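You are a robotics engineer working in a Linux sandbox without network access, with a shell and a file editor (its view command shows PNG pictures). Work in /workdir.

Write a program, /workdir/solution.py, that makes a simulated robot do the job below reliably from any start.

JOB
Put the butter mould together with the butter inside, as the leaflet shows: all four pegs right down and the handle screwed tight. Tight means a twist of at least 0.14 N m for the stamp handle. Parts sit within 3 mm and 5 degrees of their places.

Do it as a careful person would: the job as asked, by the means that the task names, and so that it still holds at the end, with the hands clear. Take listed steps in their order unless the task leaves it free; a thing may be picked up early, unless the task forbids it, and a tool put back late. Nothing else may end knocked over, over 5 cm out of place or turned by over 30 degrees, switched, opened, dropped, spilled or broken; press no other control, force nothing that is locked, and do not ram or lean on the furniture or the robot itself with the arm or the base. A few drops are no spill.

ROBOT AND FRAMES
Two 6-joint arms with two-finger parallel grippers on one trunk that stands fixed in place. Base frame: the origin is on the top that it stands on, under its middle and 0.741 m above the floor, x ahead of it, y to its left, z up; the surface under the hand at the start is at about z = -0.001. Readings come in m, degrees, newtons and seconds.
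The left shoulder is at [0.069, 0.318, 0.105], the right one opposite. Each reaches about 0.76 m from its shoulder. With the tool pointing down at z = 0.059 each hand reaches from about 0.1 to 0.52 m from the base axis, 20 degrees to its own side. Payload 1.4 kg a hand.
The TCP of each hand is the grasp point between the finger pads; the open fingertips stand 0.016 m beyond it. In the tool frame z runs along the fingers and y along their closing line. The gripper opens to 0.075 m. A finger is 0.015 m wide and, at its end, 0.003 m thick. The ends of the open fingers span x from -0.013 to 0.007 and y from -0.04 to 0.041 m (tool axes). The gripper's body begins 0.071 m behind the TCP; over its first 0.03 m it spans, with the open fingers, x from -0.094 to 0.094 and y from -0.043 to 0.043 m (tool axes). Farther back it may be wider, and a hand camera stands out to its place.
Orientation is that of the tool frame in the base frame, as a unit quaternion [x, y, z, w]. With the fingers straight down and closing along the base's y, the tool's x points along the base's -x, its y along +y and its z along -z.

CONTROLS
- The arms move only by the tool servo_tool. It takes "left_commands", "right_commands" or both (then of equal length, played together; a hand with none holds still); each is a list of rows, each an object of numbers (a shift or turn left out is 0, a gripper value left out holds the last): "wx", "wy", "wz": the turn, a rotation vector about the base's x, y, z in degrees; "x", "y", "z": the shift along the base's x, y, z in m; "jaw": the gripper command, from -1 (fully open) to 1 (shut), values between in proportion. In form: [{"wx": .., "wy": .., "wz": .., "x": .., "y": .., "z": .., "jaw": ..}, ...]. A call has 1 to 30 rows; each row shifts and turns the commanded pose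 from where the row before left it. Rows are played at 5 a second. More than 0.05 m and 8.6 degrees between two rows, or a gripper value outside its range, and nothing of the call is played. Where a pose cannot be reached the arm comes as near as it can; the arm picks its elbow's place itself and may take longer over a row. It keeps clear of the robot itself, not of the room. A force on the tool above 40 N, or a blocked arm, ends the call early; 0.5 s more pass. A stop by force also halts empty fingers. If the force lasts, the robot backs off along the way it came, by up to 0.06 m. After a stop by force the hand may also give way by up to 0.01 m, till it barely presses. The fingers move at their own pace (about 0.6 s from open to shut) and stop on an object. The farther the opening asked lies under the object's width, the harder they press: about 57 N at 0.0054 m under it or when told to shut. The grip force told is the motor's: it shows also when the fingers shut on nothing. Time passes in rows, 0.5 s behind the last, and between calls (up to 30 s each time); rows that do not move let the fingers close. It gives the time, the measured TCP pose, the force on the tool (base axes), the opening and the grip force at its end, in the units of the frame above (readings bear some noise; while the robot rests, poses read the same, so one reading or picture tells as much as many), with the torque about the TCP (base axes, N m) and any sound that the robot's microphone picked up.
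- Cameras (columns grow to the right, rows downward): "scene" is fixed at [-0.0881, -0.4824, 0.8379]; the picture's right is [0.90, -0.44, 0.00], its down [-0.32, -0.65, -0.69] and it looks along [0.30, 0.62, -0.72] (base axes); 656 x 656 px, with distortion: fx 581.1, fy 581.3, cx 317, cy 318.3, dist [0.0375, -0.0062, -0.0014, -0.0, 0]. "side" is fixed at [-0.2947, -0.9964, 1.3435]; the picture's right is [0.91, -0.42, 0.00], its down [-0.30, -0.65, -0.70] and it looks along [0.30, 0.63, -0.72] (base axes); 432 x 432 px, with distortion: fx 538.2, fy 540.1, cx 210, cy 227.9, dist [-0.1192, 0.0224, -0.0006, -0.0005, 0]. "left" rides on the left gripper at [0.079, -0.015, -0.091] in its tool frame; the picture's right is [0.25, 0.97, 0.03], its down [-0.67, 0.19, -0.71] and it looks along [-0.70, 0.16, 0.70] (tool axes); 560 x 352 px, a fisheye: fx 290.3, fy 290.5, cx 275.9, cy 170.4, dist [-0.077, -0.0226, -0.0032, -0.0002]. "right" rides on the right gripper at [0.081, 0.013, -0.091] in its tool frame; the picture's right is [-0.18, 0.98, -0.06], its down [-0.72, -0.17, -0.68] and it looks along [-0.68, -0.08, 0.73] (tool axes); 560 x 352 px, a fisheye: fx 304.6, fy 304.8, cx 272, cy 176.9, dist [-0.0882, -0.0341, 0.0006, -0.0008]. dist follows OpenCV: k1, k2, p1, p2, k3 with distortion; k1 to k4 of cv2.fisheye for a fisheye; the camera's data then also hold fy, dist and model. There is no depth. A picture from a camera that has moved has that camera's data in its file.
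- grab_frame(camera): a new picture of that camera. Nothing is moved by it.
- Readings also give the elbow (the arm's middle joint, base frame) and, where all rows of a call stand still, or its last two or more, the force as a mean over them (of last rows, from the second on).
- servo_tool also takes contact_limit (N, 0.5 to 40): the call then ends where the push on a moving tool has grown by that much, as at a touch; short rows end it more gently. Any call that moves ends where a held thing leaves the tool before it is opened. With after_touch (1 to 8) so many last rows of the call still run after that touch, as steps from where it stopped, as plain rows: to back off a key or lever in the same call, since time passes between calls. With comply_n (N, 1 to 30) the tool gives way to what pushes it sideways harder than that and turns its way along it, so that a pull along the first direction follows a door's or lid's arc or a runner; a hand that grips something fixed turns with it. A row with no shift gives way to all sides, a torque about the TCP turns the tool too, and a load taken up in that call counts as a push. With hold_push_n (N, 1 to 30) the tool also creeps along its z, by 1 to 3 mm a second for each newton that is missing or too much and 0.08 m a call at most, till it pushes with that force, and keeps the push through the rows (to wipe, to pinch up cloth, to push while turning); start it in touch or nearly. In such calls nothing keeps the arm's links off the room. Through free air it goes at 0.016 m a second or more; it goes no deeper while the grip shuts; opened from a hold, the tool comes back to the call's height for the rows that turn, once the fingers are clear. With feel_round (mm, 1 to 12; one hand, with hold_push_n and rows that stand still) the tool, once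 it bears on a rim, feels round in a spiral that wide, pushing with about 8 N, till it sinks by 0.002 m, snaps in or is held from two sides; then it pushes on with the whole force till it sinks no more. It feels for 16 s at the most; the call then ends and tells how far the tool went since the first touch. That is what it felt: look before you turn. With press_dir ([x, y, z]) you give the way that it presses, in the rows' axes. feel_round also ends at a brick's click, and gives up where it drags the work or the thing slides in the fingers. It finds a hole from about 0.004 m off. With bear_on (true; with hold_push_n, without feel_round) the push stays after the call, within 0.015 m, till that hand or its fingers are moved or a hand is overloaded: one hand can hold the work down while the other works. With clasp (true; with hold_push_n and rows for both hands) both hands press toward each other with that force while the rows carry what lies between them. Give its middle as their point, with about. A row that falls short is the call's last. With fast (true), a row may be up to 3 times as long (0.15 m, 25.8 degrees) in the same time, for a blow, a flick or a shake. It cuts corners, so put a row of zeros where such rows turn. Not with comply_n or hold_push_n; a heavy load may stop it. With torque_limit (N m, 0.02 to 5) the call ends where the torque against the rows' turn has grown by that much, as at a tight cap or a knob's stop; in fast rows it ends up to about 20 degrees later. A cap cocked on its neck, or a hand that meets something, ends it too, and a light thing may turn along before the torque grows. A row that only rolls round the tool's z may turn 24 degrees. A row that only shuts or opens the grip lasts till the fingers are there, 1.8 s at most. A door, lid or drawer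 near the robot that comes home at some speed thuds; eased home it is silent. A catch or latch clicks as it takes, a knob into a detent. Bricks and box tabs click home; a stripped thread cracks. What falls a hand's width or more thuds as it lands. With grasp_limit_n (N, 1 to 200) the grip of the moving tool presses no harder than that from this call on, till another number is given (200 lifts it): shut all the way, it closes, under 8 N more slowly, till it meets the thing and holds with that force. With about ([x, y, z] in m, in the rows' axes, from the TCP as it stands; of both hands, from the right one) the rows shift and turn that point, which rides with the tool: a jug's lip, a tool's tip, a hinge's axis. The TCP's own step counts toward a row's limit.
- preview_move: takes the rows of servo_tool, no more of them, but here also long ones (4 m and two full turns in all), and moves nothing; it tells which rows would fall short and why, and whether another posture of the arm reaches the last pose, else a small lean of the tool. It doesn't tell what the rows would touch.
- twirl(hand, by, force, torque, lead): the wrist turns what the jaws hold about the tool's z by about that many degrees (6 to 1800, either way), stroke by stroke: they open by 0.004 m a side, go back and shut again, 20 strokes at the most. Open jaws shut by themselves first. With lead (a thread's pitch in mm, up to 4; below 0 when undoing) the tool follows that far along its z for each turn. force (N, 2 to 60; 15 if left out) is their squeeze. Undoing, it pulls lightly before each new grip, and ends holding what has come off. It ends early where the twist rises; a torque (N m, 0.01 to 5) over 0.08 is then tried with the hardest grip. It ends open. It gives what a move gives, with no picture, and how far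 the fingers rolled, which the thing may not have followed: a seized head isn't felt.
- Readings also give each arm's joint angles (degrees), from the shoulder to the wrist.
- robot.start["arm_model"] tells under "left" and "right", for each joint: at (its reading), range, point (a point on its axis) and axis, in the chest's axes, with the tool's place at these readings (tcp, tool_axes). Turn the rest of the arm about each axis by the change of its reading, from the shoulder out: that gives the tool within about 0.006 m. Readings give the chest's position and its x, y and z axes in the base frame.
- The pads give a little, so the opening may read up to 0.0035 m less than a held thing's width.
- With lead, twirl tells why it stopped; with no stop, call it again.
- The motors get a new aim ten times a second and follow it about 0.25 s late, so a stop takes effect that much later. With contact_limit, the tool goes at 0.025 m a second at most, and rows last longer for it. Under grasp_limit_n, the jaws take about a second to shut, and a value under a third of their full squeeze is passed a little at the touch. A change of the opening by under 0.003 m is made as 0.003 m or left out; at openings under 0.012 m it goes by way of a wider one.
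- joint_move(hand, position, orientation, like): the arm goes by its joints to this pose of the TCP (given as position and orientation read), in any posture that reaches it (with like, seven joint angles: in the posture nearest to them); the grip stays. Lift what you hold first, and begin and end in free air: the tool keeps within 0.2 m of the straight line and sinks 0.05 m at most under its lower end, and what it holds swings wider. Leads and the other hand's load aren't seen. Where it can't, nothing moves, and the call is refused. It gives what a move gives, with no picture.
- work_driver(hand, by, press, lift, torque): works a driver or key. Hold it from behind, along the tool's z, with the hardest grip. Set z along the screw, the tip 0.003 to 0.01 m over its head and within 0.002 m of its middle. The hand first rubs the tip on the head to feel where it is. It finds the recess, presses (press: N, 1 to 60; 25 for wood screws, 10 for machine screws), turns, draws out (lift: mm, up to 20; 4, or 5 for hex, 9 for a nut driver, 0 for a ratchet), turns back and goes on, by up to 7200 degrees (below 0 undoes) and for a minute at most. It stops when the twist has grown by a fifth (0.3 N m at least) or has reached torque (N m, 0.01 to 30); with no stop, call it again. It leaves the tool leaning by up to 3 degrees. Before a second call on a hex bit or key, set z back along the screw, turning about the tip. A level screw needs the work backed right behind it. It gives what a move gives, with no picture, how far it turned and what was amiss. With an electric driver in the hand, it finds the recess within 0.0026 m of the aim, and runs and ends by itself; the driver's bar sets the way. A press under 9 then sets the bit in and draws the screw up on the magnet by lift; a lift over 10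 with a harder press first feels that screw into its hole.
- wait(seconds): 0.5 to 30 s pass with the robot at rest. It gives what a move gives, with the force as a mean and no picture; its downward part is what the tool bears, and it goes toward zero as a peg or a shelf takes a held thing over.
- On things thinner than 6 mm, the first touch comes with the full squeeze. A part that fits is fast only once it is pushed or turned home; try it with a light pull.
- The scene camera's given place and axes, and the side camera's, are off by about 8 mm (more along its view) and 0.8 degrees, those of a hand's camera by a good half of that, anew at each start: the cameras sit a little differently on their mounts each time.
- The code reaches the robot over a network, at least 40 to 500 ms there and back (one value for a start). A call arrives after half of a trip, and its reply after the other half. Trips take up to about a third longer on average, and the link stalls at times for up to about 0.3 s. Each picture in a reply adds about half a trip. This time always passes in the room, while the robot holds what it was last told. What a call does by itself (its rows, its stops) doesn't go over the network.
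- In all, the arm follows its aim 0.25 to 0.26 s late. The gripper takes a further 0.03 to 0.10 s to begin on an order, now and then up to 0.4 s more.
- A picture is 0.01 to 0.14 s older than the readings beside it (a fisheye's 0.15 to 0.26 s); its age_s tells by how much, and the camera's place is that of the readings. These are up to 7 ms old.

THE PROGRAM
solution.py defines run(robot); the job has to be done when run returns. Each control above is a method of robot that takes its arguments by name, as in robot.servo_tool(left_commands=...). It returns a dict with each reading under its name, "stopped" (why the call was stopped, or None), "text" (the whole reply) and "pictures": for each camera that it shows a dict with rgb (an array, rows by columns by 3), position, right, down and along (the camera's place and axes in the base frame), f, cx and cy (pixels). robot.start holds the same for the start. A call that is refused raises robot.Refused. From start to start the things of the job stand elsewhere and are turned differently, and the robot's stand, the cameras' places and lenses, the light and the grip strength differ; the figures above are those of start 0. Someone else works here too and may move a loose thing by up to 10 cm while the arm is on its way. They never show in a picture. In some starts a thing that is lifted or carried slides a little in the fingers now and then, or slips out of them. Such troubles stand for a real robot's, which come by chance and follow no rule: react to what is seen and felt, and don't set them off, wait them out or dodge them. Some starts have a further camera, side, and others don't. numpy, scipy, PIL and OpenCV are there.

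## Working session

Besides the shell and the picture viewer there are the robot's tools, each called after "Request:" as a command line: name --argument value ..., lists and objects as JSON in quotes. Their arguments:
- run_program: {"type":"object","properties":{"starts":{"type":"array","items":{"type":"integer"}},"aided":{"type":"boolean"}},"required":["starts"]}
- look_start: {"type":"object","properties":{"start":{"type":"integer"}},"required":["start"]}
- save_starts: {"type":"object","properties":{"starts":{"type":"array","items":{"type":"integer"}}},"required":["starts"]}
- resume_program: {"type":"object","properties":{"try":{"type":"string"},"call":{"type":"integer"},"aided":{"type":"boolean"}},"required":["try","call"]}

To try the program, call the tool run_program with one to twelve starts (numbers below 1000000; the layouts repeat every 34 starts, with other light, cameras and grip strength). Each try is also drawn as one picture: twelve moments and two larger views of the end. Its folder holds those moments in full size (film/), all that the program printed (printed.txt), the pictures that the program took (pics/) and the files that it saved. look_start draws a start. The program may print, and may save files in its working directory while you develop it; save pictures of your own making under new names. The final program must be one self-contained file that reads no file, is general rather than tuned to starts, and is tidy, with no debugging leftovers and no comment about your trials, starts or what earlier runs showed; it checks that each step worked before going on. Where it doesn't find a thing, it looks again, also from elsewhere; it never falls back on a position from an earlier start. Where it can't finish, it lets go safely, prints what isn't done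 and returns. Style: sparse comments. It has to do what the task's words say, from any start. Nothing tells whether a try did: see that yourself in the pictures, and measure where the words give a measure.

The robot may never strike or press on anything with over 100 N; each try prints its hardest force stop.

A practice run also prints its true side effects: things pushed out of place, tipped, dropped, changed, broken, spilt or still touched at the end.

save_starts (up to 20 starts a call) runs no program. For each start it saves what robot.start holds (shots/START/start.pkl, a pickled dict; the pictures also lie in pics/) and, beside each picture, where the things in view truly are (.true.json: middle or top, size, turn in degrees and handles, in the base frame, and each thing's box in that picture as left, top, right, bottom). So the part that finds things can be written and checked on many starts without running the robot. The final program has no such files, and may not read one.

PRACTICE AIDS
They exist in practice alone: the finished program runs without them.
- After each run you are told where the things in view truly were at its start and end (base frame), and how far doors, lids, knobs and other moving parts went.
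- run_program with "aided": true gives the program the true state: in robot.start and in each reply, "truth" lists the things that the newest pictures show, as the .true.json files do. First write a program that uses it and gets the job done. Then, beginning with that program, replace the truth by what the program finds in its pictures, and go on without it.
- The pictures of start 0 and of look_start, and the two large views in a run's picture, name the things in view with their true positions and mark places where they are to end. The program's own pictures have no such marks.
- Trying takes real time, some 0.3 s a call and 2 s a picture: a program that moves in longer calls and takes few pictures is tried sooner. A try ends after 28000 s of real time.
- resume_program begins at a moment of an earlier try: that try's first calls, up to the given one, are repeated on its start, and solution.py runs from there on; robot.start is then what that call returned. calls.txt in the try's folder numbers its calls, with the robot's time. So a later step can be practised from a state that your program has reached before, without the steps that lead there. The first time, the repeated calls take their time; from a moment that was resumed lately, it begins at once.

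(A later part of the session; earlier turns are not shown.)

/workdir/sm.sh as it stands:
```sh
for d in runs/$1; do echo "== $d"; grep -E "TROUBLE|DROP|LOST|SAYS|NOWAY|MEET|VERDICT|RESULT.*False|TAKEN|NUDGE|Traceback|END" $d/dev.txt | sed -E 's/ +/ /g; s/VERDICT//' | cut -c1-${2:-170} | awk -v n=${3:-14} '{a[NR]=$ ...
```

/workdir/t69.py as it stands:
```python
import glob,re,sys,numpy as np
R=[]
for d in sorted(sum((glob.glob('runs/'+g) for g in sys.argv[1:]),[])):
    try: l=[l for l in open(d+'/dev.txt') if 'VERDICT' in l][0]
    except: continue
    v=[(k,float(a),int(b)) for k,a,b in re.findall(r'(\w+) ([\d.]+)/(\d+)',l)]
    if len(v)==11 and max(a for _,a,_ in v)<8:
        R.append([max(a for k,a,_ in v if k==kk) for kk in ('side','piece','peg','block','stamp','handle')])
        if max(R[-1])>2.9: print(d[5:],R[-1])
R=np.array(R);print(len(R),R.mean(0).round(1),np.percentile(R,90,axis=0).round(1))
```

Request:
run_program --starts '[306,307,308,309,310,311,312,313,314,315,316,317]' --aided true

```text
start 306: the program ran to its end; ended at 1434 s after 701 calls; force stops 0; side effects: none; picture: runs/030_start306/film.png
truly, at the start (base frame, m): mould board middle [0.268, 0.194, 0.014], turned -89.0 degrees; long side middle [0.319, 0.52, 0.041], turned 111.0 degrees; long side middle [0.367, 0.538, 0.041], turned 111.0 degrees; end piece middle [0.221, 0.483, 0.041], turned 111.0 degrees; end piece middle [0.27, 0.501, 0.041], turned 111.0 degrees; peg middle [0.206, 0.018, 0.039], turned -68.0 degrees; peg middle [0.205, -0.028, 0.039], turned 38.0 degrees; peg middle [0.204, -0.074, 0.039], turned -95.0 degrees; peg middle [0.203, -0.12, 0.039], turned 65.0 degrees; butter block middle [0.036, -0.106, 0.021], turned -159.0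 degrees; butter stamp middle [0.42, 0.095, 0.015], turned -37.0 degrees; stamp handle middle [0.417, 0.309, 0.015], turned -112.0 degrees; slotted holder middle [0.294, 0.511, 0.01], turned -69.0 degrees; butter tile middle [0.363, -0.056, 0.003], turned -106.0 degrees; peg holder middle [0.205, -0.051, 0.017], turned -91.0 degrees; leaflet middle [0.652, 0.075, 0.132], turned -93.0 degrees
truly, at the end (base frame, m): mould board middle [0.268, 0.195, 0.014], turned -89.0 degrees; long side middle [0.305, 0.196, 0.051], turned -89.0 degrees; long side middle [0.232, 0.194, 0.051], turned -89.0 degrees; end piece middle [0.269, 0.133, 0.051], turned 1.0 degrees; end piece middle [0.267, 0.256, 0.051], turned 1.0 degrees; peg middle [0.234, 0.118, 0.067], turned -38.0 degrees; peg middle [0.305, 0.12, 0.067], turned 75.0 degrees; peg middle [0.303, 0.272, 0.067], turned 144.0 degrees; peg middle [0.231, 0.27, 0.067], turned 73.0 degrees; butter block middle [0.268, 0.195, 0.051], turned -88.0 degrees; butter stamp middle [0.267, 0.194, 0.089], turned -89.0 degrees; stamp handle middle [0.267, 0.194, 0.115], turned -163.0 degrees; slotted holder middle [0.295, 0.511, 0.01], turned -69.0 degrees
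The mould is together and the handle is tight.

start 307: the program ran to its end; ended at 1542 s after 718 calls; force stops 0; side effects: none; picture: runs/030_start307/film.png
truly, at the start (base frame, m): mould board middle [0.43, 0.249, 0.007], turned -120.0 degrees; long side middle [0.7, 0.329, 0.034], turned 24.0 degrees; long side middle [0.721, 0.281, 0.034], turned 24.0 degrees; end piece middle [0.658, 0.424, 0.034], turned 24.0 degrees; end piece middle [0.679, 0.376, 0.034], turned 24.0 degrees; peg middle [0.163, 0.163, 0.032], turned 30.0 degrees; peg middle [0.121, 0.144, 0.032], turned 13.0 degrees; peg middle [0.078, 0.126, 0.032], turned 4.0 degrees; peg middle [0.036, 0.107, 0.032], turned 163.0 degrees; butter block middle [0.207, -0.069, 0.02], turned -35.0 degrees; butter stamp middle [0.412, -0.064, 0.008], turned 174.0 degrees; stamp handle middle [0.561, 0.132, 0.008], turned -132.0 degrees; slotted holder middle [0.689, 0.352, 0.003], turned -156.0 degrees; butter tile middle [0.277, -0.017, -0.004], turned 47.0 degrees; leaflet middle [0.67, -0.093, 0.125], turned -140.0 degrees; peg holder middle [0.099, 0.135, 0.01], turned -156.0 degrees
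truly, at the end (base frame, m): mould board middle [0.43, 0.249, 0.007], turned -120.0 degrees; long side middle [0.461, 0.23, 0.044], turned 59.0 degrees; long side middle [0.398, 0.267, 0.044], turned 59.0 degrees; end piece middle [0.398, 0.195, 0.044], turned -31.0 degrees; end piece middle [0.462, 0.302, 0.044], turned -31.0 degrees; peg middle [0.422, 0.165, 0.06], turned 44.0 degrees; peg middle [0.359, 0.202, 0.06], turned 44.0 degrees; peg middle [0.499, 0.296, 0.06], turned -47.0 degrees; peg middle [0.437, 0.333, 0.06], turned 104.0 degrees; butter block middle [0.43, 0.249, 0.044], turned 60.0 degrees; butter stamp middle [0.429, 0.25, 0.082], turned 60.0 degrees; stamp handle middle [0.429, 0.25, 0.108], turned -134.0 degrees
The mould is together and the handle is tight.

start 308: the program ran to its end; ended at 1789 s after 786 calls; force stops 0; side effects: none; picture: runs/030_start308/film.png
truly, at the start (base frame, m): mould board middle [0.274, 0.203, 0.01], turned 173.0 degrees; long side middle [0.216, 0.497, 0.037], turned 50.0 degrees; long side middle [0.255, 0.463, 0.037], turned 50.0 degrees; end piece middle [0.137, 0.564, 0.037], turned 50.0 degrees; end piece middle [0.176, 0.53, 0.037], turned 50.0 degrees; peg middle [0.191, 0.004, 0.035], turned 152.0 degrees; peg middle [0.161, -0.03, 0.035], turned 64.0 degrees; peg middle [0.13, -0.065, 0.035], turned -2.0 degrees; peg middle [0.1, -0.099, 0.035], turned -95.0 degrees; butter block middle [0.35, -0.026, 0.025], turned -83.0 degrees; butter stamp middle [0.471, -0.031, 0.011], turned -166.0 degrees; stamp handle middle [0.42, 0.389, 0.011], turned 151.0 degrees; butter tile middle [0.351, -0.037, -0.001], turned -86.0 degrees; leaflet middle [0.705, 0.269, 0.128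], turned -96.0 degrees; slotted holder middle [0.196, 0.514, 0.006], turned -130.0 degrees; peg holder middle [0.146, -0.048, 0.013], turned -131.0 degrees
truly, at the end (base frame, m): mould board middle [0.274, 0.203, 0.01], turned 173.0 degrees; long side middle [0.27, 0.167, 0.047], turned 173.0 degrees; long side middle [0.279, 0.239, 0.047], turned -7.0 degrees; end piece middle [0.336, 0.194, 0.047], turned 83.0 degrees; end piece middle [0.213, 0.21, 0.047], turned -97.0 degrees; peg middle [0.355, 0.229, 0.063], turned -53.0 degrees; peg middle [0.204, 0.248, 0.063], turned -143.0 degrees; peg middle [0.194, 0.176, 0.063], turned 153.0 degrees; peg middle [0.345, 0.157, 0.063], turned 127.0 degrees; butter block middle [0.276, 0.206, 0.047], turned -7.0 degrees; butter stamp middle [0.274, 0.203, 0.085], turned -7.0 degrees; stamp handle middle [0.274, 0.203, 0.111], turned 158.0 degrees; slotted holder middle [0.196, 0.514, 0.006], turned -130.0 degrees; butter tile middle [0.351, -0.037, -0.001], turned -86.0 degrees; peg holder middle [0.146, -0.048, 0.013], turned -131.0 degrees
The mould is together and the handle is tight.

start 309: the program ran to its end; ended at 1388 s after 642 calls; force stops 0; side effects: none; picture: runs/030_start309/film.png
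truly, at the start (base frame, m): mould board middle [0.235, 0.113, 0.011], turned -9.0 degrees; long side middle [0.252, 0.448, 0.038], turned 101.0 degrees; long side middle [0.303, 0.458, 0.038], turned 101.0 degrees; end piece middle [0.149, 0.428, 0.038], turned 101.0 degrees; end piece middle [0.201, 0.438, 0.038], turned 101.0 degrees; peg middle [0.207, -0.13, 0.036], turned 180.0 degrees; peg middle [0.203, -0.176, 0.036], turned -95.0 degrees; peg middle [0.2, -0.222, 0.036], turned -34.0 degrees; peg middle [0.197, -0.268, 0.036], turned -98.0 degrees; butter block middle [0.464, -0.011, 0.026], turned -109.0 degrees; butter stamp middle [0.485, 0.355, 0.012], turned 62.0 degrees; stamp handle middle [0.431, 0.199, 0.012], turned -86.0 degrees; peg holder middle [0.202, -0.199, 0.014], turned -94.0 degrees; slotted holder middle [0.226, 0.443, 0.007], turned -79.0 degrees; butter tile middle [0.448, -0.071, 0.0], turned -102.0 degrees; leaflet middle [0.651, 0.049, 0.129], turned -93.0 degrees
truly, at the end (base frame, m): mould board middle [0.235, 0.113, 0.011], turned -9.0 degrees; long side middle [0.241, 0.148, 0.048], turned -10.0 degrees; long side middle [0.229, 0.077, 0.048], turned -10.0 degrees; end piece middle [0.295, 0.102, 0.048], turned -99.0 degrees; end piece middle [0.174, 0.122, 0.048], turned -100.0 degrees; peg middle [0.316, 0.135, 0.064], turned -136.0 degrees; peg middle [0.166, 0.161, 0.064], turned -43.0 degrees; peg middle [0.304, 0.064, 0.064], turned 140.0 degrees; peg middle [0.154, 0.089, 0.064], turned 136.0 degrees; butter block middle [0.233, 0.114, 0.048], turned -8.0 degrees; butter stamp middle [0.234, 0.112, 0.086], turned 170.0 degrees; stamp handle middle [0.234, 0.112, 0.112], turned -175.0 degrees; slotted holder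 middle [0.226, 0.443, 0.007], turned -79.0 degrees; peg holder middle [0.202, -0.199, 0.014], turned -94.0 degrees
The mould is together and the handle is tight.

start 310: the program ran to its end; ended at 1468 s after 697 calls; force stops 0; side effects: none; picture: runs/030_start310/film.png
truly, at the start (base frame, m): mould board middle [0.318, 0.205, 0.011], turned -104.0 degrees; long side middle [0.35, 0.529, 0.038], turned 92.0 degrees; long side middle [0.402, 0.531, 0.038], turned 92.0 degrees; end piece middle [0.246, 0.526, 0.038], turned 92.0 degrees; end piece middle [0.298, 0.528, 0.038], turned 92.0 degrees; peg middle [0.138, -0.027, 0.036], turned -3.0 degrees; peg middle [0.151, -0.071, 0.036], turned -104.0 degrees; peg middle [0.163, -0.115, 0.036], turned -45.0 degrees; peg middle [0.176, -0.159, 0.036], turned 68.0 degrees; butter block middle [0.473, -0.003, 0.022], turned -97.0 degrees; butter stamp middle [0.464, 0.174, 0.012], turned 82.0 degrees; stamp handle middle [0.559, 0.189, 0.012], turned -103.0 degrees; butter tile middle [0.428, -0.119, 0.0], turned -82.0 degrees; slotted holder middle [0.324, 0.529, 0.007], turned -88.0 degrees; peg holder middle [0.157, -0.093, 0.014], turned -74.0 degrees; leaflet middle [0.735, 0.146, 0.129], turned -92.0 degrees
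truly, at the end (base frame, m): mould board middle [0.317, 0.205, 0.011], turned -104.0 degrees; long side middle [0.353, 0.195, 0.048], turned -104.0 degrees; long side middle [0.282, 0.213, 0.048], turned 76.0 degrees; end piece middle [0.303, 0.145, 0.048], turned -14.0 degrees; end piece middle [0.332, 0.265, 0.048], turned -14.0 degrees; peg middle [0.335, 0.122, 0.064], turned 60.0 degrees; peg middle [0.371, 0.269, 0.064], turned 136.0 degrees; peg middle [0.265, 0.139, 0.064], turned 14.0 degrees; peg middle [0.3, 0.287, 0.064], turned -87.0 degrees; butter block middle [0.318, 0.203, 0.048], turned 77.0 degrees; butter stamp middle [0.316, 0.205, 0.086], turned 76.0 degrees; stamp handle middle [0.316, 0.205, 0.112], turned -147.0 degrees; slotted holder middle [0.324, 0.529, 0.007], turned -88.0 degrees; apple cider bottle middle [0.271, -0.823, 0.071], turned -95.0 degrees
The mould is together and the handle is tight.

start 311: the program ran to its end; ended at 931 s after 330 calls; force stops 0; side effects: none; picture: runs/030_start311/film.png
truly, at the start (base frame, m): mould board middle [0.22, -0.23, 0.01], turned 86.0 degrees; long side middle [0.358, 0.042, 0.037], turned 102.0 degrees; long side middle [0.433, 0.065, 0.037], turned 101.0 degrees; end piece middle [0.279, 0.035, 0.037], turned 101.0 degrees; end piece middle [0.33, 0.045, 0.037], turned 101.0 degrees; peg middle [0.188, -0.466, 0.035], turned -159.0 degrees; peg middle [0.156, -0.499, 0.035], turned -51.0 degrees; peg middle [0.125, -0.533, 0.035], turned -47.0 degrees; peg middle [0.093, -0.566, 0.035], turned -11.0 degrees; butter block middle [0.442, -0.499, 0.021], turned -59.0 degrees; butter stamp middle [0.437, -0.307, 0.011], turned 171.0 degrees; stamp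 handle middle [0.468, -0.154, 0.011], turned -140.0 degrees; leaflet middle [0.652, -0.296, 0.128], turned -96.0 degrees; butter tile middle [0.355, -0.52, -0.001], turned -95.0 degrees; slotted holder middle [0.356, 0.05, 0.006], turned -79.0 degrees; peg holder middle [0.14, -0.516, 0.013], turned -134.0 degrees
truly, at the end (base frame, m): mould board middle [0.22, -0.23, 0.01], turned 86.0 degrees; long side middle [0.358, 0.042, 0.037], turned 102.0 degrees; long side middle [0.433, 0.065, 0.037], turned 101.0 degrees; end piece middle [0.247, 0.031, 0.015], turned 101.0 degrees; end piece middle [0.33, 0.045, 0.037], turned 101.0 degrees; peg middle [0.188, -0.466, 0.035], turned -159.0 degrees; peg middle [0.156, -0.499, 0.035], turned -51.0 degrees; peg middle [0.125, -0.533, 0.035], turned -47.0 degrees; peg middle [0.093, -0.566, 0.035], turned -11.0 degrees; butter block middle [0.442, -0.499, 0.021], turned -59.0 degrees; butter stamp middle [0.437, -0.307, 0.011], turned 171.0 degrees; stamp handle middle [0.468, -0.154, 0.011], turned -140.0 degrees; peg holder middle [0.14, -0.516, 0.013], turned -134.0 degrees; butter tile middle [0.355, -0.52, -0.001], turned -95.0 degrees
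Giving up: the rack is not to be found.
Not done: long side not in its place, end piece not in its place, long side not in its place, end piece not in its place, peg not in its place, peg not in its place, peg not in its place, peg not in its place, butter not in its place, stamp not in its place, handle not in its place, handle not tight.

start 312: the program ran to its end; ended at 1544 s after 701 calls; force stops 0; side effects: none; picture: runs/030_start312/film.png
truly, at the start (base frame, m): 
truly, at the end (base frame, m): mould board middle [0.278, 0.14, 0.013], turned -172.0 degrees; long side middle [0.273, 0.177, 0.05], turned 8.0 degrees; long side middle [0.282, 0.104, 0.05], turned -172.0 degrees; end piece middle [0.216, 0.132, 0.05], turned -82.0 degrees; end piece middle [0.338, 0.149, 0.05], turned -82.0 degrees; peg middle [0.358, 0.115, 0.066], turned -97.0 degrees; peg middle [0.348, 0.187, 0.066], turned -8.0 degrees; peg middle [0.207, 0.094, 0.066], turned 30.0 degrees; peg middle [0.198, 0.166, 0.066], turned -21.0 degrees; butter block middle [0.277, 0.141, 0.05], turned -171.0 degrees; butter stamp middle [0.277, 0.141, 0.088], turned 8.0 degrees; stamp handle middle [0.277, 0.141, 0.114], turned 57.0 degrees; slotted holder middle [0.323, 0.425, 0.009], turned -84.0 degrees; apple cider bottle middle [0.327, -0.84, 0.073], turned -91.0 degrees
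The mould is together and the handle is tight.

start 313: the program ran to its end; ended at 1476 s after 674 calls; force stops 0; side effects: none; picture: runs/030_start313/film.png
truly, at the start (base frame, m): mould board middle [0.252, 0.21, 0.006], turned 76.0 degrees; long side middle [0.326, 0.517, 0.033], turned 121.0 degrees; long side middle [0.371, 0.544, 0.033], turned 121.0 degrees; end piece middle [0.238, 0.462, 0.033], turned 121.0 degrees; end piece middle [0.282, 0.49, 0.033], turned 121.0 degrees; peg middle [0.272, -0.075, 0.031], turned 101.0 degrees; peg middle [0.267, -0.12, 0.031], turned 6.0 degrees; peg middle [0.263, -0.166, 0.031], turned 170.0 degrees; peg middle [0.258, -0.212, 0.031], turned -146.0 degrees; butter block middle [0.418, -0.08, 0.019], turned 63.0 degrees; butter stamp middle [0.472, 0.281, 0.007], turned -174.0 degrees; stamp handle middle [0.453, 0.347, 0.006], turned -78.0 degrees; slotted holder middle [0.304, 0.503, 0.002], turned -59.0 degrees; peg holder middle [0.265, -0.143, 0.009], turned -96.0 degrees; butter tile middle [0.429, 0.009, -0.005], turned -84.0 degrees
truly, at the end (base frame, m): mould board middle [0.252, 0.21, 0.006], turned 76.0 degrees; long side middle [0.288, 0.202, 0.043], turned 76.0 degrees; long side middle [0.217, 0.219, 0.043], turned -104.0 degrees; end piece middle [0.238, 0.151, 0.043], turned -14.0 degrees; end piece middle [0.267, 0.27, 0.043], turned -14.0 degrees; peg middle [0.27, 0.128, 0.059], turned 152.0 degrees; peg middle [0.306, 0.276, 0.059], turned -31.0 degrees; peg middle [0.235, 0.293, 0.059], turned 5.0 degrees; peg middle [0.2, 0.145, 0.059], turned -64.0 degrees; butter block middle [0.25, 0.211, 0.043], turned 77.0 degrees; butter stamp middle [0.254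, 0.21, 0.081], turned 76.0 degrees; stamp handle middle [0.254, 0.21, 0.106], turned -144.0 degrees; slotted holder middle [0.305, 0.503, 0.002], turned -58.0 degrees; apple cider bottle middle [0.333, -0.817, 0.066], turned -90.0 degrees
The mould is together and the handle is tight.

start 314: the program ran to its end; ended at 1514 s after 682 calls; force stops 0; side effects: none; picture: runs/030_start314/film.png
truly, at the start (base frame, m): mould board middle [0.313, 0.152, 0.013], turned -87.0 degrees; long side middle [0.286, 0.441, 0.04], turned 113.0 degrees; long side middle [0.333, 0.461, 0.04], turned 113.0 degrees; end piece middle [0.19, 0.401, 0.04], turned 113.0 degrees; end piece middle [0.238, 0.421, 0.04], turned 113.0 degrees; peg middle [0.162, -0.055, 0.038], turned -119.0 degrees; peg middle [0.168, -0.1, 0.038], turned 134.0 degrees; peg middle [0.175, -0.146, 0.038], turned -100.0 degrees; peg middle [0.181, -0.191, 0.038], turned -83.0 degrees; butter block middle [0.45, -0.232, 0.025], turned 127.0 degrees; butter stamp middle [0.516, 0.078, 0.014], turned -110.0 degrees; stamp handle middle [0.507, 0.326, 0.014], turned 56.0 degrees; slotted holder middle [0.262, 0.431, 0.009], turned -67.0 degrees; butter tile middle [0.407, -0.147, 0.002], turned -121.0 degrees; peg holder middle [0.172, -0.123, 0.016], turned -82.0 degrees; leaflet middle [0.707, -0.03, 0.131], turned -84.0 degrees
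truly, at the end (base frame, m): mould board middle [0.313, 0.152, 0.013], turned -87.0 degrees; long side middle [0.277, 0.151, 0.05], turned -88.0 degrees; long side middle [0.349, 0.154, 0.05], turned -88.0 degrees; end piece middle [0.316, 0.09, 0.05], turned 2.0 degrees; end piece middle [0.311, 0.214, 0.05], turned -177.0 degrees; peg middle [0.352, 0.078, 0.066], turned -41.0 degrees; peg middle [0.346, 0.23, 0.066], turned -169.0 degrees; peg middle [0.274, 0.227, 0.066], turned -72.0 degrees; peg middle [0.28, 0.076, 0.066], turned -154.0 degrees; butter block middle [0.315, 0.151, 0.05], turned 93.0 degrees; butter stamp middle [0.312, 0.152, 0.088], turned 93.0 degrees; stamp handle middle [0.312, 0.152, 0.114], turned 136.0 degrees; slotted holder middle [0.261, 0.431, 0.009], turned -67.0 degrees
The mould is together and the handle is tight.

start 315: the program ran to its end; ended at 1355 s after 593 calls; force stops 0; side effects: none; picture: runs/030_start315/film.png
truly, at the start (base frame, m): mould board middle [0.237, 0.043, 0.012], turned 94.0 degrees; long side middle [0.289, 0.319, 0.039], turned 66.0 degrees; long side middle [0.336, 0.297, 0.039], turned 66.0 degrees; end piece middle [0.194, 0.361, 0.039], turned 66.0 degrees; end piece middle [0.241, 0.34, 0.039], turned 66.0 degrees; peg middle [0.167, -0.152, 0.037], turned 55.0 degrees; peg middle [0.172, -0.197, 0.037], turned 19.0 degrees; peg middle [0.178, -0.243, 0.037], turned 48.0 degrees; peg middle [0.183, -0.289, 0.037], turned -94.0 degrees; butter block middle [0.437, 0.104, 0.019], turned 116.0 degrees; butter stamp middle [0.455, -0.173, 0.019], turned -164.0 degrees; stamp handle middle [0.499, 0.19, 0.013], turned -102.0 degrees; butter tile middle [0.415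, -0.25, 0.001], turned 106.0 degrees; slotted holder middle [0.265, 0.329, 0.008], turned -114.0 degrees; peg holder middle [0.175, -0.22, 0.015], turned -83.0 degrees; lid middle [0.702, 0.446, 0.123], turned -28.0 degrees
truly, at the end (base frame, m): mould board middle [0.237, 0.043, 0.012], turned 94.0 degrees; long side middle [0.201, 0.041, 0.049], turned -86.0 degrees; long side middle [0.274, 0.046, 0.049], turned -86.0 degrees; end piece middle [0.242, -0.019, 0.049], turned 4.0 degrees; end piece middle [0.234, 0.105, 0.049], turned 4.0 degrees; peg middle [0.268, 0.122, 0.065], turned 79.0 degrees; peg middle [0.196, 0.117, 0.065], turned 47.0 degrees; peg middle [0.207, -0.034, 0.065], turned 169.0 degrees; peg middle [0.278, -0.03, 0.065], turned -11.0 degrees; butter block middle [0.24, 0.042, 0.049], turned 95.0 degrees; butter stamp middle [0.236, 0.045, 0.087], turned -86.0 degrees; stamp handle middle [0.236, 0.045, 0.113], turned 46.0 degrees; slotted holder middle [0.265, 0.329, 0.008], turned -114.0 degrees; peg holder middle [0.176, -0.221, 0.015], turned -82.0 degrees
The mould is together and the handle is tight.

start 316: the program ran to its end; ended at 1452 s after 640 calls; force stops 0; side effects: none; picture: runs/030_start316/film.png
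truly, at the start (base frame, m): mould board middle [0.242, -0.095, 0.005], turned -45.0 degrees; long side middle [0.201, 0.193, 0.032], turned 133.0 degrees; long side middle [0.239, 0.228, 0.032], turned 133.0 degrees; end piece middle [0.125, 0.122, 0.032], turned 133.0 degrees; end piece middle [0.163, 0.157, 0.032], turned 133.0 degrees; peg middle [0.324, -0.342, 0.03], turned -103.0 degrees; peg middle [0.365, -0.363, 0.03], turned -51.0 degrees; peg middle [0.406, -0.383, 0.03], turned 136.0 degrees; peg middle [0.447, -0.404, 0.03], turned -170.0 degrees; butter block middle [0.525, -0.164, 0.02], turned 38.0 degrees; butter stamp middle [0.454, 0.019, 0.006], turned 91.0 degrees; stamp handle middle [0.405, 0.105, 0.006], turned -22.0 degrees; peg holder middle [0.385, -0.373, 0.008], turned -27.0 degrees; leaflet middle [0.584, 0.166, 0.123], turned -53.0 degrees; butter tile middle [0.543, -0.219, -0.006], turned -43.0 degrees; slotted holder middle [0.182, 0.175, 0.001], turned -47.0 degrees
truly, at the end (base frame, m): mould board middle [0.242, -0.095, 0.005], turned -45.0 degrees; long side middle [0.216, -0.121, 0.042], turned -45.0 degrees; long side middle [0.268, -0.069, 0.042], turned 135.0 degrees; end piece middle [0.198, -0.051, 0.042], turned 45.0 degrees; end piece middle [0.285, -0.138, 0.042], turned 45.0 degrees; peg middle [0.321, -0.123, 0.058], turned 150.0 degrees; peg middle [0.214, -0.015, 0.058], turned -64.0 degrees; peg middle [0.27, -0.174, 0.058], turned -62.0 degrees; peg middle [0.162, -0.067, 0.058], turned -126.0 degrees; butter block middle [0.242, -0.095, 0.042], turned -46.0 degrees; butter stamp middle [0.242, -0.095, 0.08], turned -44.0 degrees; stamp handle middle [0.242, -0.095, 0.106], turned 150.0 degrees; lid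 middle [0.404, 0.472, 0.116], turned -48.0 degrees; stoneware jar middle [0.404, 0.472, 0.051], turned -48.0 degrees; peg holder middle [0.385, -0.373, 0.008], turned -27.0 degrees
The mould is together and the handle is tight.

start 317: the program ran to its end; ended at 1715 s after 668 calls; force stops 0; side effects: none; picture: runs/030_start317/film.png
truly, at the start (base frame, m): mould board middle [0.319, 0.12, 0.012], turned 178.0 degrees; long side middle [0.407, 0.454, 0.039], turned 77.0 degrees; long side middle [0.458, 0.442, 0.039], turned 77.0 degrees; end piece middle [0.306, 0.478, 0.039], turned 77.0 degrees; end piece middle [0.356, 0.466, 0.039], turned 77.0 degrees; peg middle [0.215, -0.051, 0.037], turned -21.0 degrees; peg middle [0.192, -0.09, 0.037], turned 68.0 degrees; peg middle [0.168, -0.129, 0.037], turned 127.0 degrees; peg middle [0.144, -0.169, 0.037], turned -122.0 degrees; butter block middle [0.372, -0.202, 0.019], turned -152.0 degrees; butter stamp middle [0.534, 0.377, 0.013], turned 78.0 degrees; stamp handle middle [0.356, 0.319, 0.013], turned 87.0 degrees; slotted holder middle [0.382, 0.46, 0.008], turned -103.0 degrees; butter tile middle [0.409, -0.065, 0.001], turned -148.0 degrees; peg holder middle [0.18, -0.11, 0.015], turned -121.0 degrees
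truly, at the end (base frame, m): mould board middle [0.319, 0.12, 0.012], turned 178.0 degrees; long side middle [0.319, 0.157, 0.049], turned -2.0 degrees; long side middle [0.317, 0.084, 0.049], turned -2.0 degrees; end piece middle [0.257, 0.123, 0.049], turned -92.0 degrees; end piece middle [0.38, 0.119, 0.049], turned -92.0 degrees; peg middle [0.241, 0.087, 0.065], turned 133.0 degrees; peg middle [0.393, 0.081, 0.065], turned 102.0 degrees; peg middle [0.243, 0.159, 0.065], turned 99.0 degrees; peg middle [0.395, 0.154, 0.065], turned 87.0 degrees; butter block middle [0.319, 0.12, 0.049], turned 178.0 degrees; butter stamp middle [0.318, 0.121, 0.087], turned -2.0 degrees; stamp handle middle [0.318, 0.121, 0.112], turned 134.0 degrees; slotted holder middle [0.382, 0.46, 0.008], turned -103.0 degrees; apple cider bottle middle [0.354, -0.821, 0.072], turned -90.0 degrees
The mould is together and the handle is tight.
```

```bash
cd /workdir && ls && sh sm.sh '030_start311' 200 60
```

```text
R0.pkl
R1.pkl
a.txt
b.txt
build.py
cal.pkl
col.pkl
d0.txt
d1.txt
dev.py
drops.pkl
drops.py
dry.py
dryall.sh
dv.sh
e1.py
e19.py
e2.py
e20.py
e21.py
e22.py
e23.py
e24.py
e25.py
e26.py
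e27.py
e3.py
ed.py
edit1.py
edit2.py
edit3.py
edit4.py
edit5.py
edit6.py
edit7.py
edit8.py
edit9.py
final_026.py
hist.py
kin0.py
lay.py
look.py
mont.py
mv.py
par.pkl
pics
pk.py
runs
shots
show.py
sm.sh
solution.py
src
src_015
src_016
src_018
src_019
src_022
src_025
src_027
src_029
start0
sum.sh
t1.py
t10.py
t11.py
t12.py
t13.py
t14.py
t14b.py
t15.py
t15b.py
t16.py
t17.py
t18.py
t19.py
t2.py
t20.py
t21.py
t22.py
t23.py
t24.py
t25.py
t26.py
t27.py
t28.py
t29.py
t3.py
t30.py
t31.py
t32.py
t33.py
t34.py
t35.py
t36.py
t37.py
t38.py
t39.py
t4.py
t40.py
t41.py
t42.py
t43.py
t44.py
t45.py
t46.py
t47.py
t48.py
t49.py
t5.py
t50.py
t51.py
t52.py
t53.py
t54.py
t55.py
t56.py
t57.py
t58.py
t59.py
t6.py
t60.py
t61.py
t62.py
t63.py
t64.py
t65.py
t66.py
t67.py
t68.py
t69.py
t7.py
t70.py
t71.py
t8.py
t9.py
tr.py
tr2.py
why.py
x10.py
x11.py
x12.py
x13.py
x14.py
== runs/030_start311
[327 925s p91 m277] Traceback (most recent call last):
[330 931s p92 m277]  side 292.9/16, side 346.1/15, piece 204.0/117, piece 239.0/75, peg 165.8/0, peg 199.4/0, peg 237.8/0, peg 278.0/0, block 349.7/35, stamp 241.9/85, handle 278.0/85
[330 931s p92 m277] END cpu 83
```

```bash
cd /workdir && cat sum.sh sm.sh dv.sh; wc src/*.py; sh sum.sh '030*'; python3 t69.py '030*'
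```

```text
for d in runs/$1; do echo "${d#runs/} $(grep VERDICT $d/dev.txt | sed -E 's/.*VERDICT//; s/(side|piece|peg|block|stamp|handle) //g')"; grep -E "TROUBLE|LOST|thud|MEET|NUDGE|RESULT.*False|TAKEN|Traceback|passed its|leant|struck" $d/dev.txt | sed -E 's/ +/ /g; s/ [0-9]+s p[0-9]+ m[0-9]+//; s/SAYS servo_tool//' | cut -c1-${2:-52} | tr '\n' ';' | cut -c1-${3:-600}; echo; done | grep -v '^$'
for d in runs/$1; do echo "== $d"; grep -E "TROUBLE|DROP|LOST|SAYS|NOWAY|MEET|VERDICT|RESULT.*False|TAKEN|NUDGE|Traceback|END" $d/dev.txt | sed -E 's/ +/ /g; s/VERDICT//' | cut -c1-${2:-170} | awk -v n=${3:-14} '{a[NR]=$0} END{for(i=1;i<=NR;i++) if(i<=n||i>NR-2) print a[i]; if(NR>n+2) print "...",NR}'; done
# dv.sh RUN from to [width]
awk -v a=$2 -v b=$3 '{n=substr($1,2)+0; if(n>=a&&n<=b) print}' runs/$1/dev.txt | grep -vE "${5:-  push|CHECKPOINT}|N.\] None" | sed -E 's/ +/ /g; s/\[ /[/g; s/ \]/]/g; s/ [0-9]+s p/ p/' | cut -c1-${4:-200}
   217    993   7882 src/a_geom.py
    58    489   3327 src/b_shapes.py
    99    726   5172 src/c_fit.py
    68    453   2814 src/d_kin.py
   336   2168  16716 src/e_arm.py
   228   1311  11172 src/g_scene.py
   121    900   7325 src/h_search.py
   370   2451  20235 src/i_survey.py
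   255   2180  15515 src/k_plan.py
    47    138   2838 src/kin.py
   540   2800  25759 src/m_job.py
   160    810   7011 src/z_dev.py
  2499  15419 125766 total
030_start306  0.5/0, 0.8/0, 1.0/0, 0.1/0, 1.6/0, 1.0/0, 0.9/0, 1.0/0, 0.0/1, 1.4/0, 1.4/0
[185] slide? end piece 0.82 -> 0.91 [-0.4 0.1 -0.6 0;[193] slide? end piece 0.80 -> 0.90 [ 0. 0.2 -0.1 0.;[245] slide? end piece 0.52 -> 0.68 [-0.3 -0. -0. -0;
030_start307  1.0/1, 0.4/1, 1.9/1, 1.5/1, 2.0/0, 1.4/0, 0.6/0, 1.0/0, 0.0/0, 1.4/0, 1.4/0
[207] slide? end piece 0.82 -> 0.92 [-1. -0. -5.2 0.;[455] slide? butter 0.50 -> 0.85 [ 7.8 1.5 -8.4 0.8 ;
030_start308  0.6/0, 0.7/0, 2.1/0, 0.6/0, 1.9/0, 0.9/0, 0.5/0, 0.6/0, 3.6/0, 0.0/0, 0.0/0
[124] LOST long side;[147] MEET [ -69.2 -37.3 42.3 -57. -19.2 -104.8] [69;[278] slide? end piece 0.75 -> 0.90 [ 0.9 0.1 -0.7 -;[281] slide? end piece 0.77 -> 0.88 [ 0.4 0. 0.4 0.1;[524] LOST stamp;[735] RESULT stamp False 0.53/62 [ 0.8 0.9 -1.1 2. -;
030_start309  1.3/1, 0.4/1, 1.5/0, 0.9/1, 2.5/0, 0.1/0, 0.9/0, 0.7/0, 2.2/1, 1.4/1, 1.4/0
[173] slide? end piece 0.71 -> 0.91 [ 0.5 0.3 -0.2 0;
030_start310  1.2/0, 1.1/0, 1.1/0, 0.8/0, 1.0/0, 0.5/0, 2.4/0, 0.4/0, 2.2/1, 1.0/0, 1.0/0
[213] slide? end piece 0.81 -> 0.94 [ 0.1 0.1 -0.6 0;
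030_start311  292.9/16, 346.1/15, 204.0/117, 239.0/75, 165.8/0, 199.4/0, 237.8/0, 278.0/0, 349.7/35, 241.9/85, 278.0/85
[327] Traceback (most recent call last):;
030_start312  0.7/0, 1.2/0, 1.7/0, 0.7/0, 0.8/0, 0.3/0, 1.5/0, 0.2/0, 1.4/1, 1.4/0, 1.4/0
[687] RESULT stamp False 0.88/108 [ 0.4 1.8 3.5 2.3 ;
030_start313  1.0/0, 0.6/0, 0.8/0, 0.8/0, 0.7/0, 1.5/0, 0.8/0, 2.0/0, 2.2/1, 2.0/0, 2.2/0
[442] RESULT butter False 0.91/63 [-3.4 1.3 -4.8 1.6;
030_start314  1.1/1, 0.7/1, 1.1/1, 1.6/0, 1.7/0, 0.7/0, 2.1/0, 1.4/0, 2.2/0, 1.0/0, 1.0/0
[175] slide? end piece 0.81 -> 0.94 [-0.5 -0.2 -2.8 ;[503] RESULT handle False 0.79/72 [-2.6 0.2 -0.2 -0.;
030_start315  0.8/0, 0.6/0, 1.4/0, 1.7/0, 1.1/0, 1.4/0, 1.7/0, 0.9/0, 3.2/1, 2.2/0, 2.2/0
[113] slide? long side 0.83 -> 0.90 [ 0.1 -0.2 -0.5 ;[170] slide? end piece 0.50 -> 0.94 [ -1.4 0.8 -12.6;[321] slide? peg 0.53 -> 0.82 [ 0.2 -0. 2.8 0.7 -1.2;[415] slide? stamp 0.38 -> 0.86 [-2.1 -1. 3.5 -1.4 1;[432] RESULT stamp False 0.77/132 [ 1.3 -1.1 1.5 -0.;
030_start316  0.1/0, 0.1/0, 1.2/0, 0.2/0, 0.6/0, 0.8/0, 0.6/0, 0.8/0, 0.0/1, 0.0/1, 0.0/0
[205] slide? end piece 0.82 -> 0.91 [-0.3 0.1 -0.8 -;
030_start317  1.3/0, 1.0/0, 1.4/0, 1.1/0, 1.6/0, 0.4/0, 1.8/0, 0.8/0, 0.0/0, 1.4/0, 1.7/0
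[213] slide? end piece 0.83 -> 0.92 [-1. -0.2 -1.3 0;[443] slide? stamp 0.59 -> 0.84 [-1.7 -0.3 -0.8 -1.5;[461] LOST board;
030_start308 [0.7, 2.1, 1.9, 3.6, 0.0, 0.0]
030_start315 [0.8, 1.7, 1.7, 3.2, 2.2, 2.2]
11 [1.  1.5 1.8 1.5 1.2 1.2] [1.3 1.9 2.4 3.2 2.  2.2]
```

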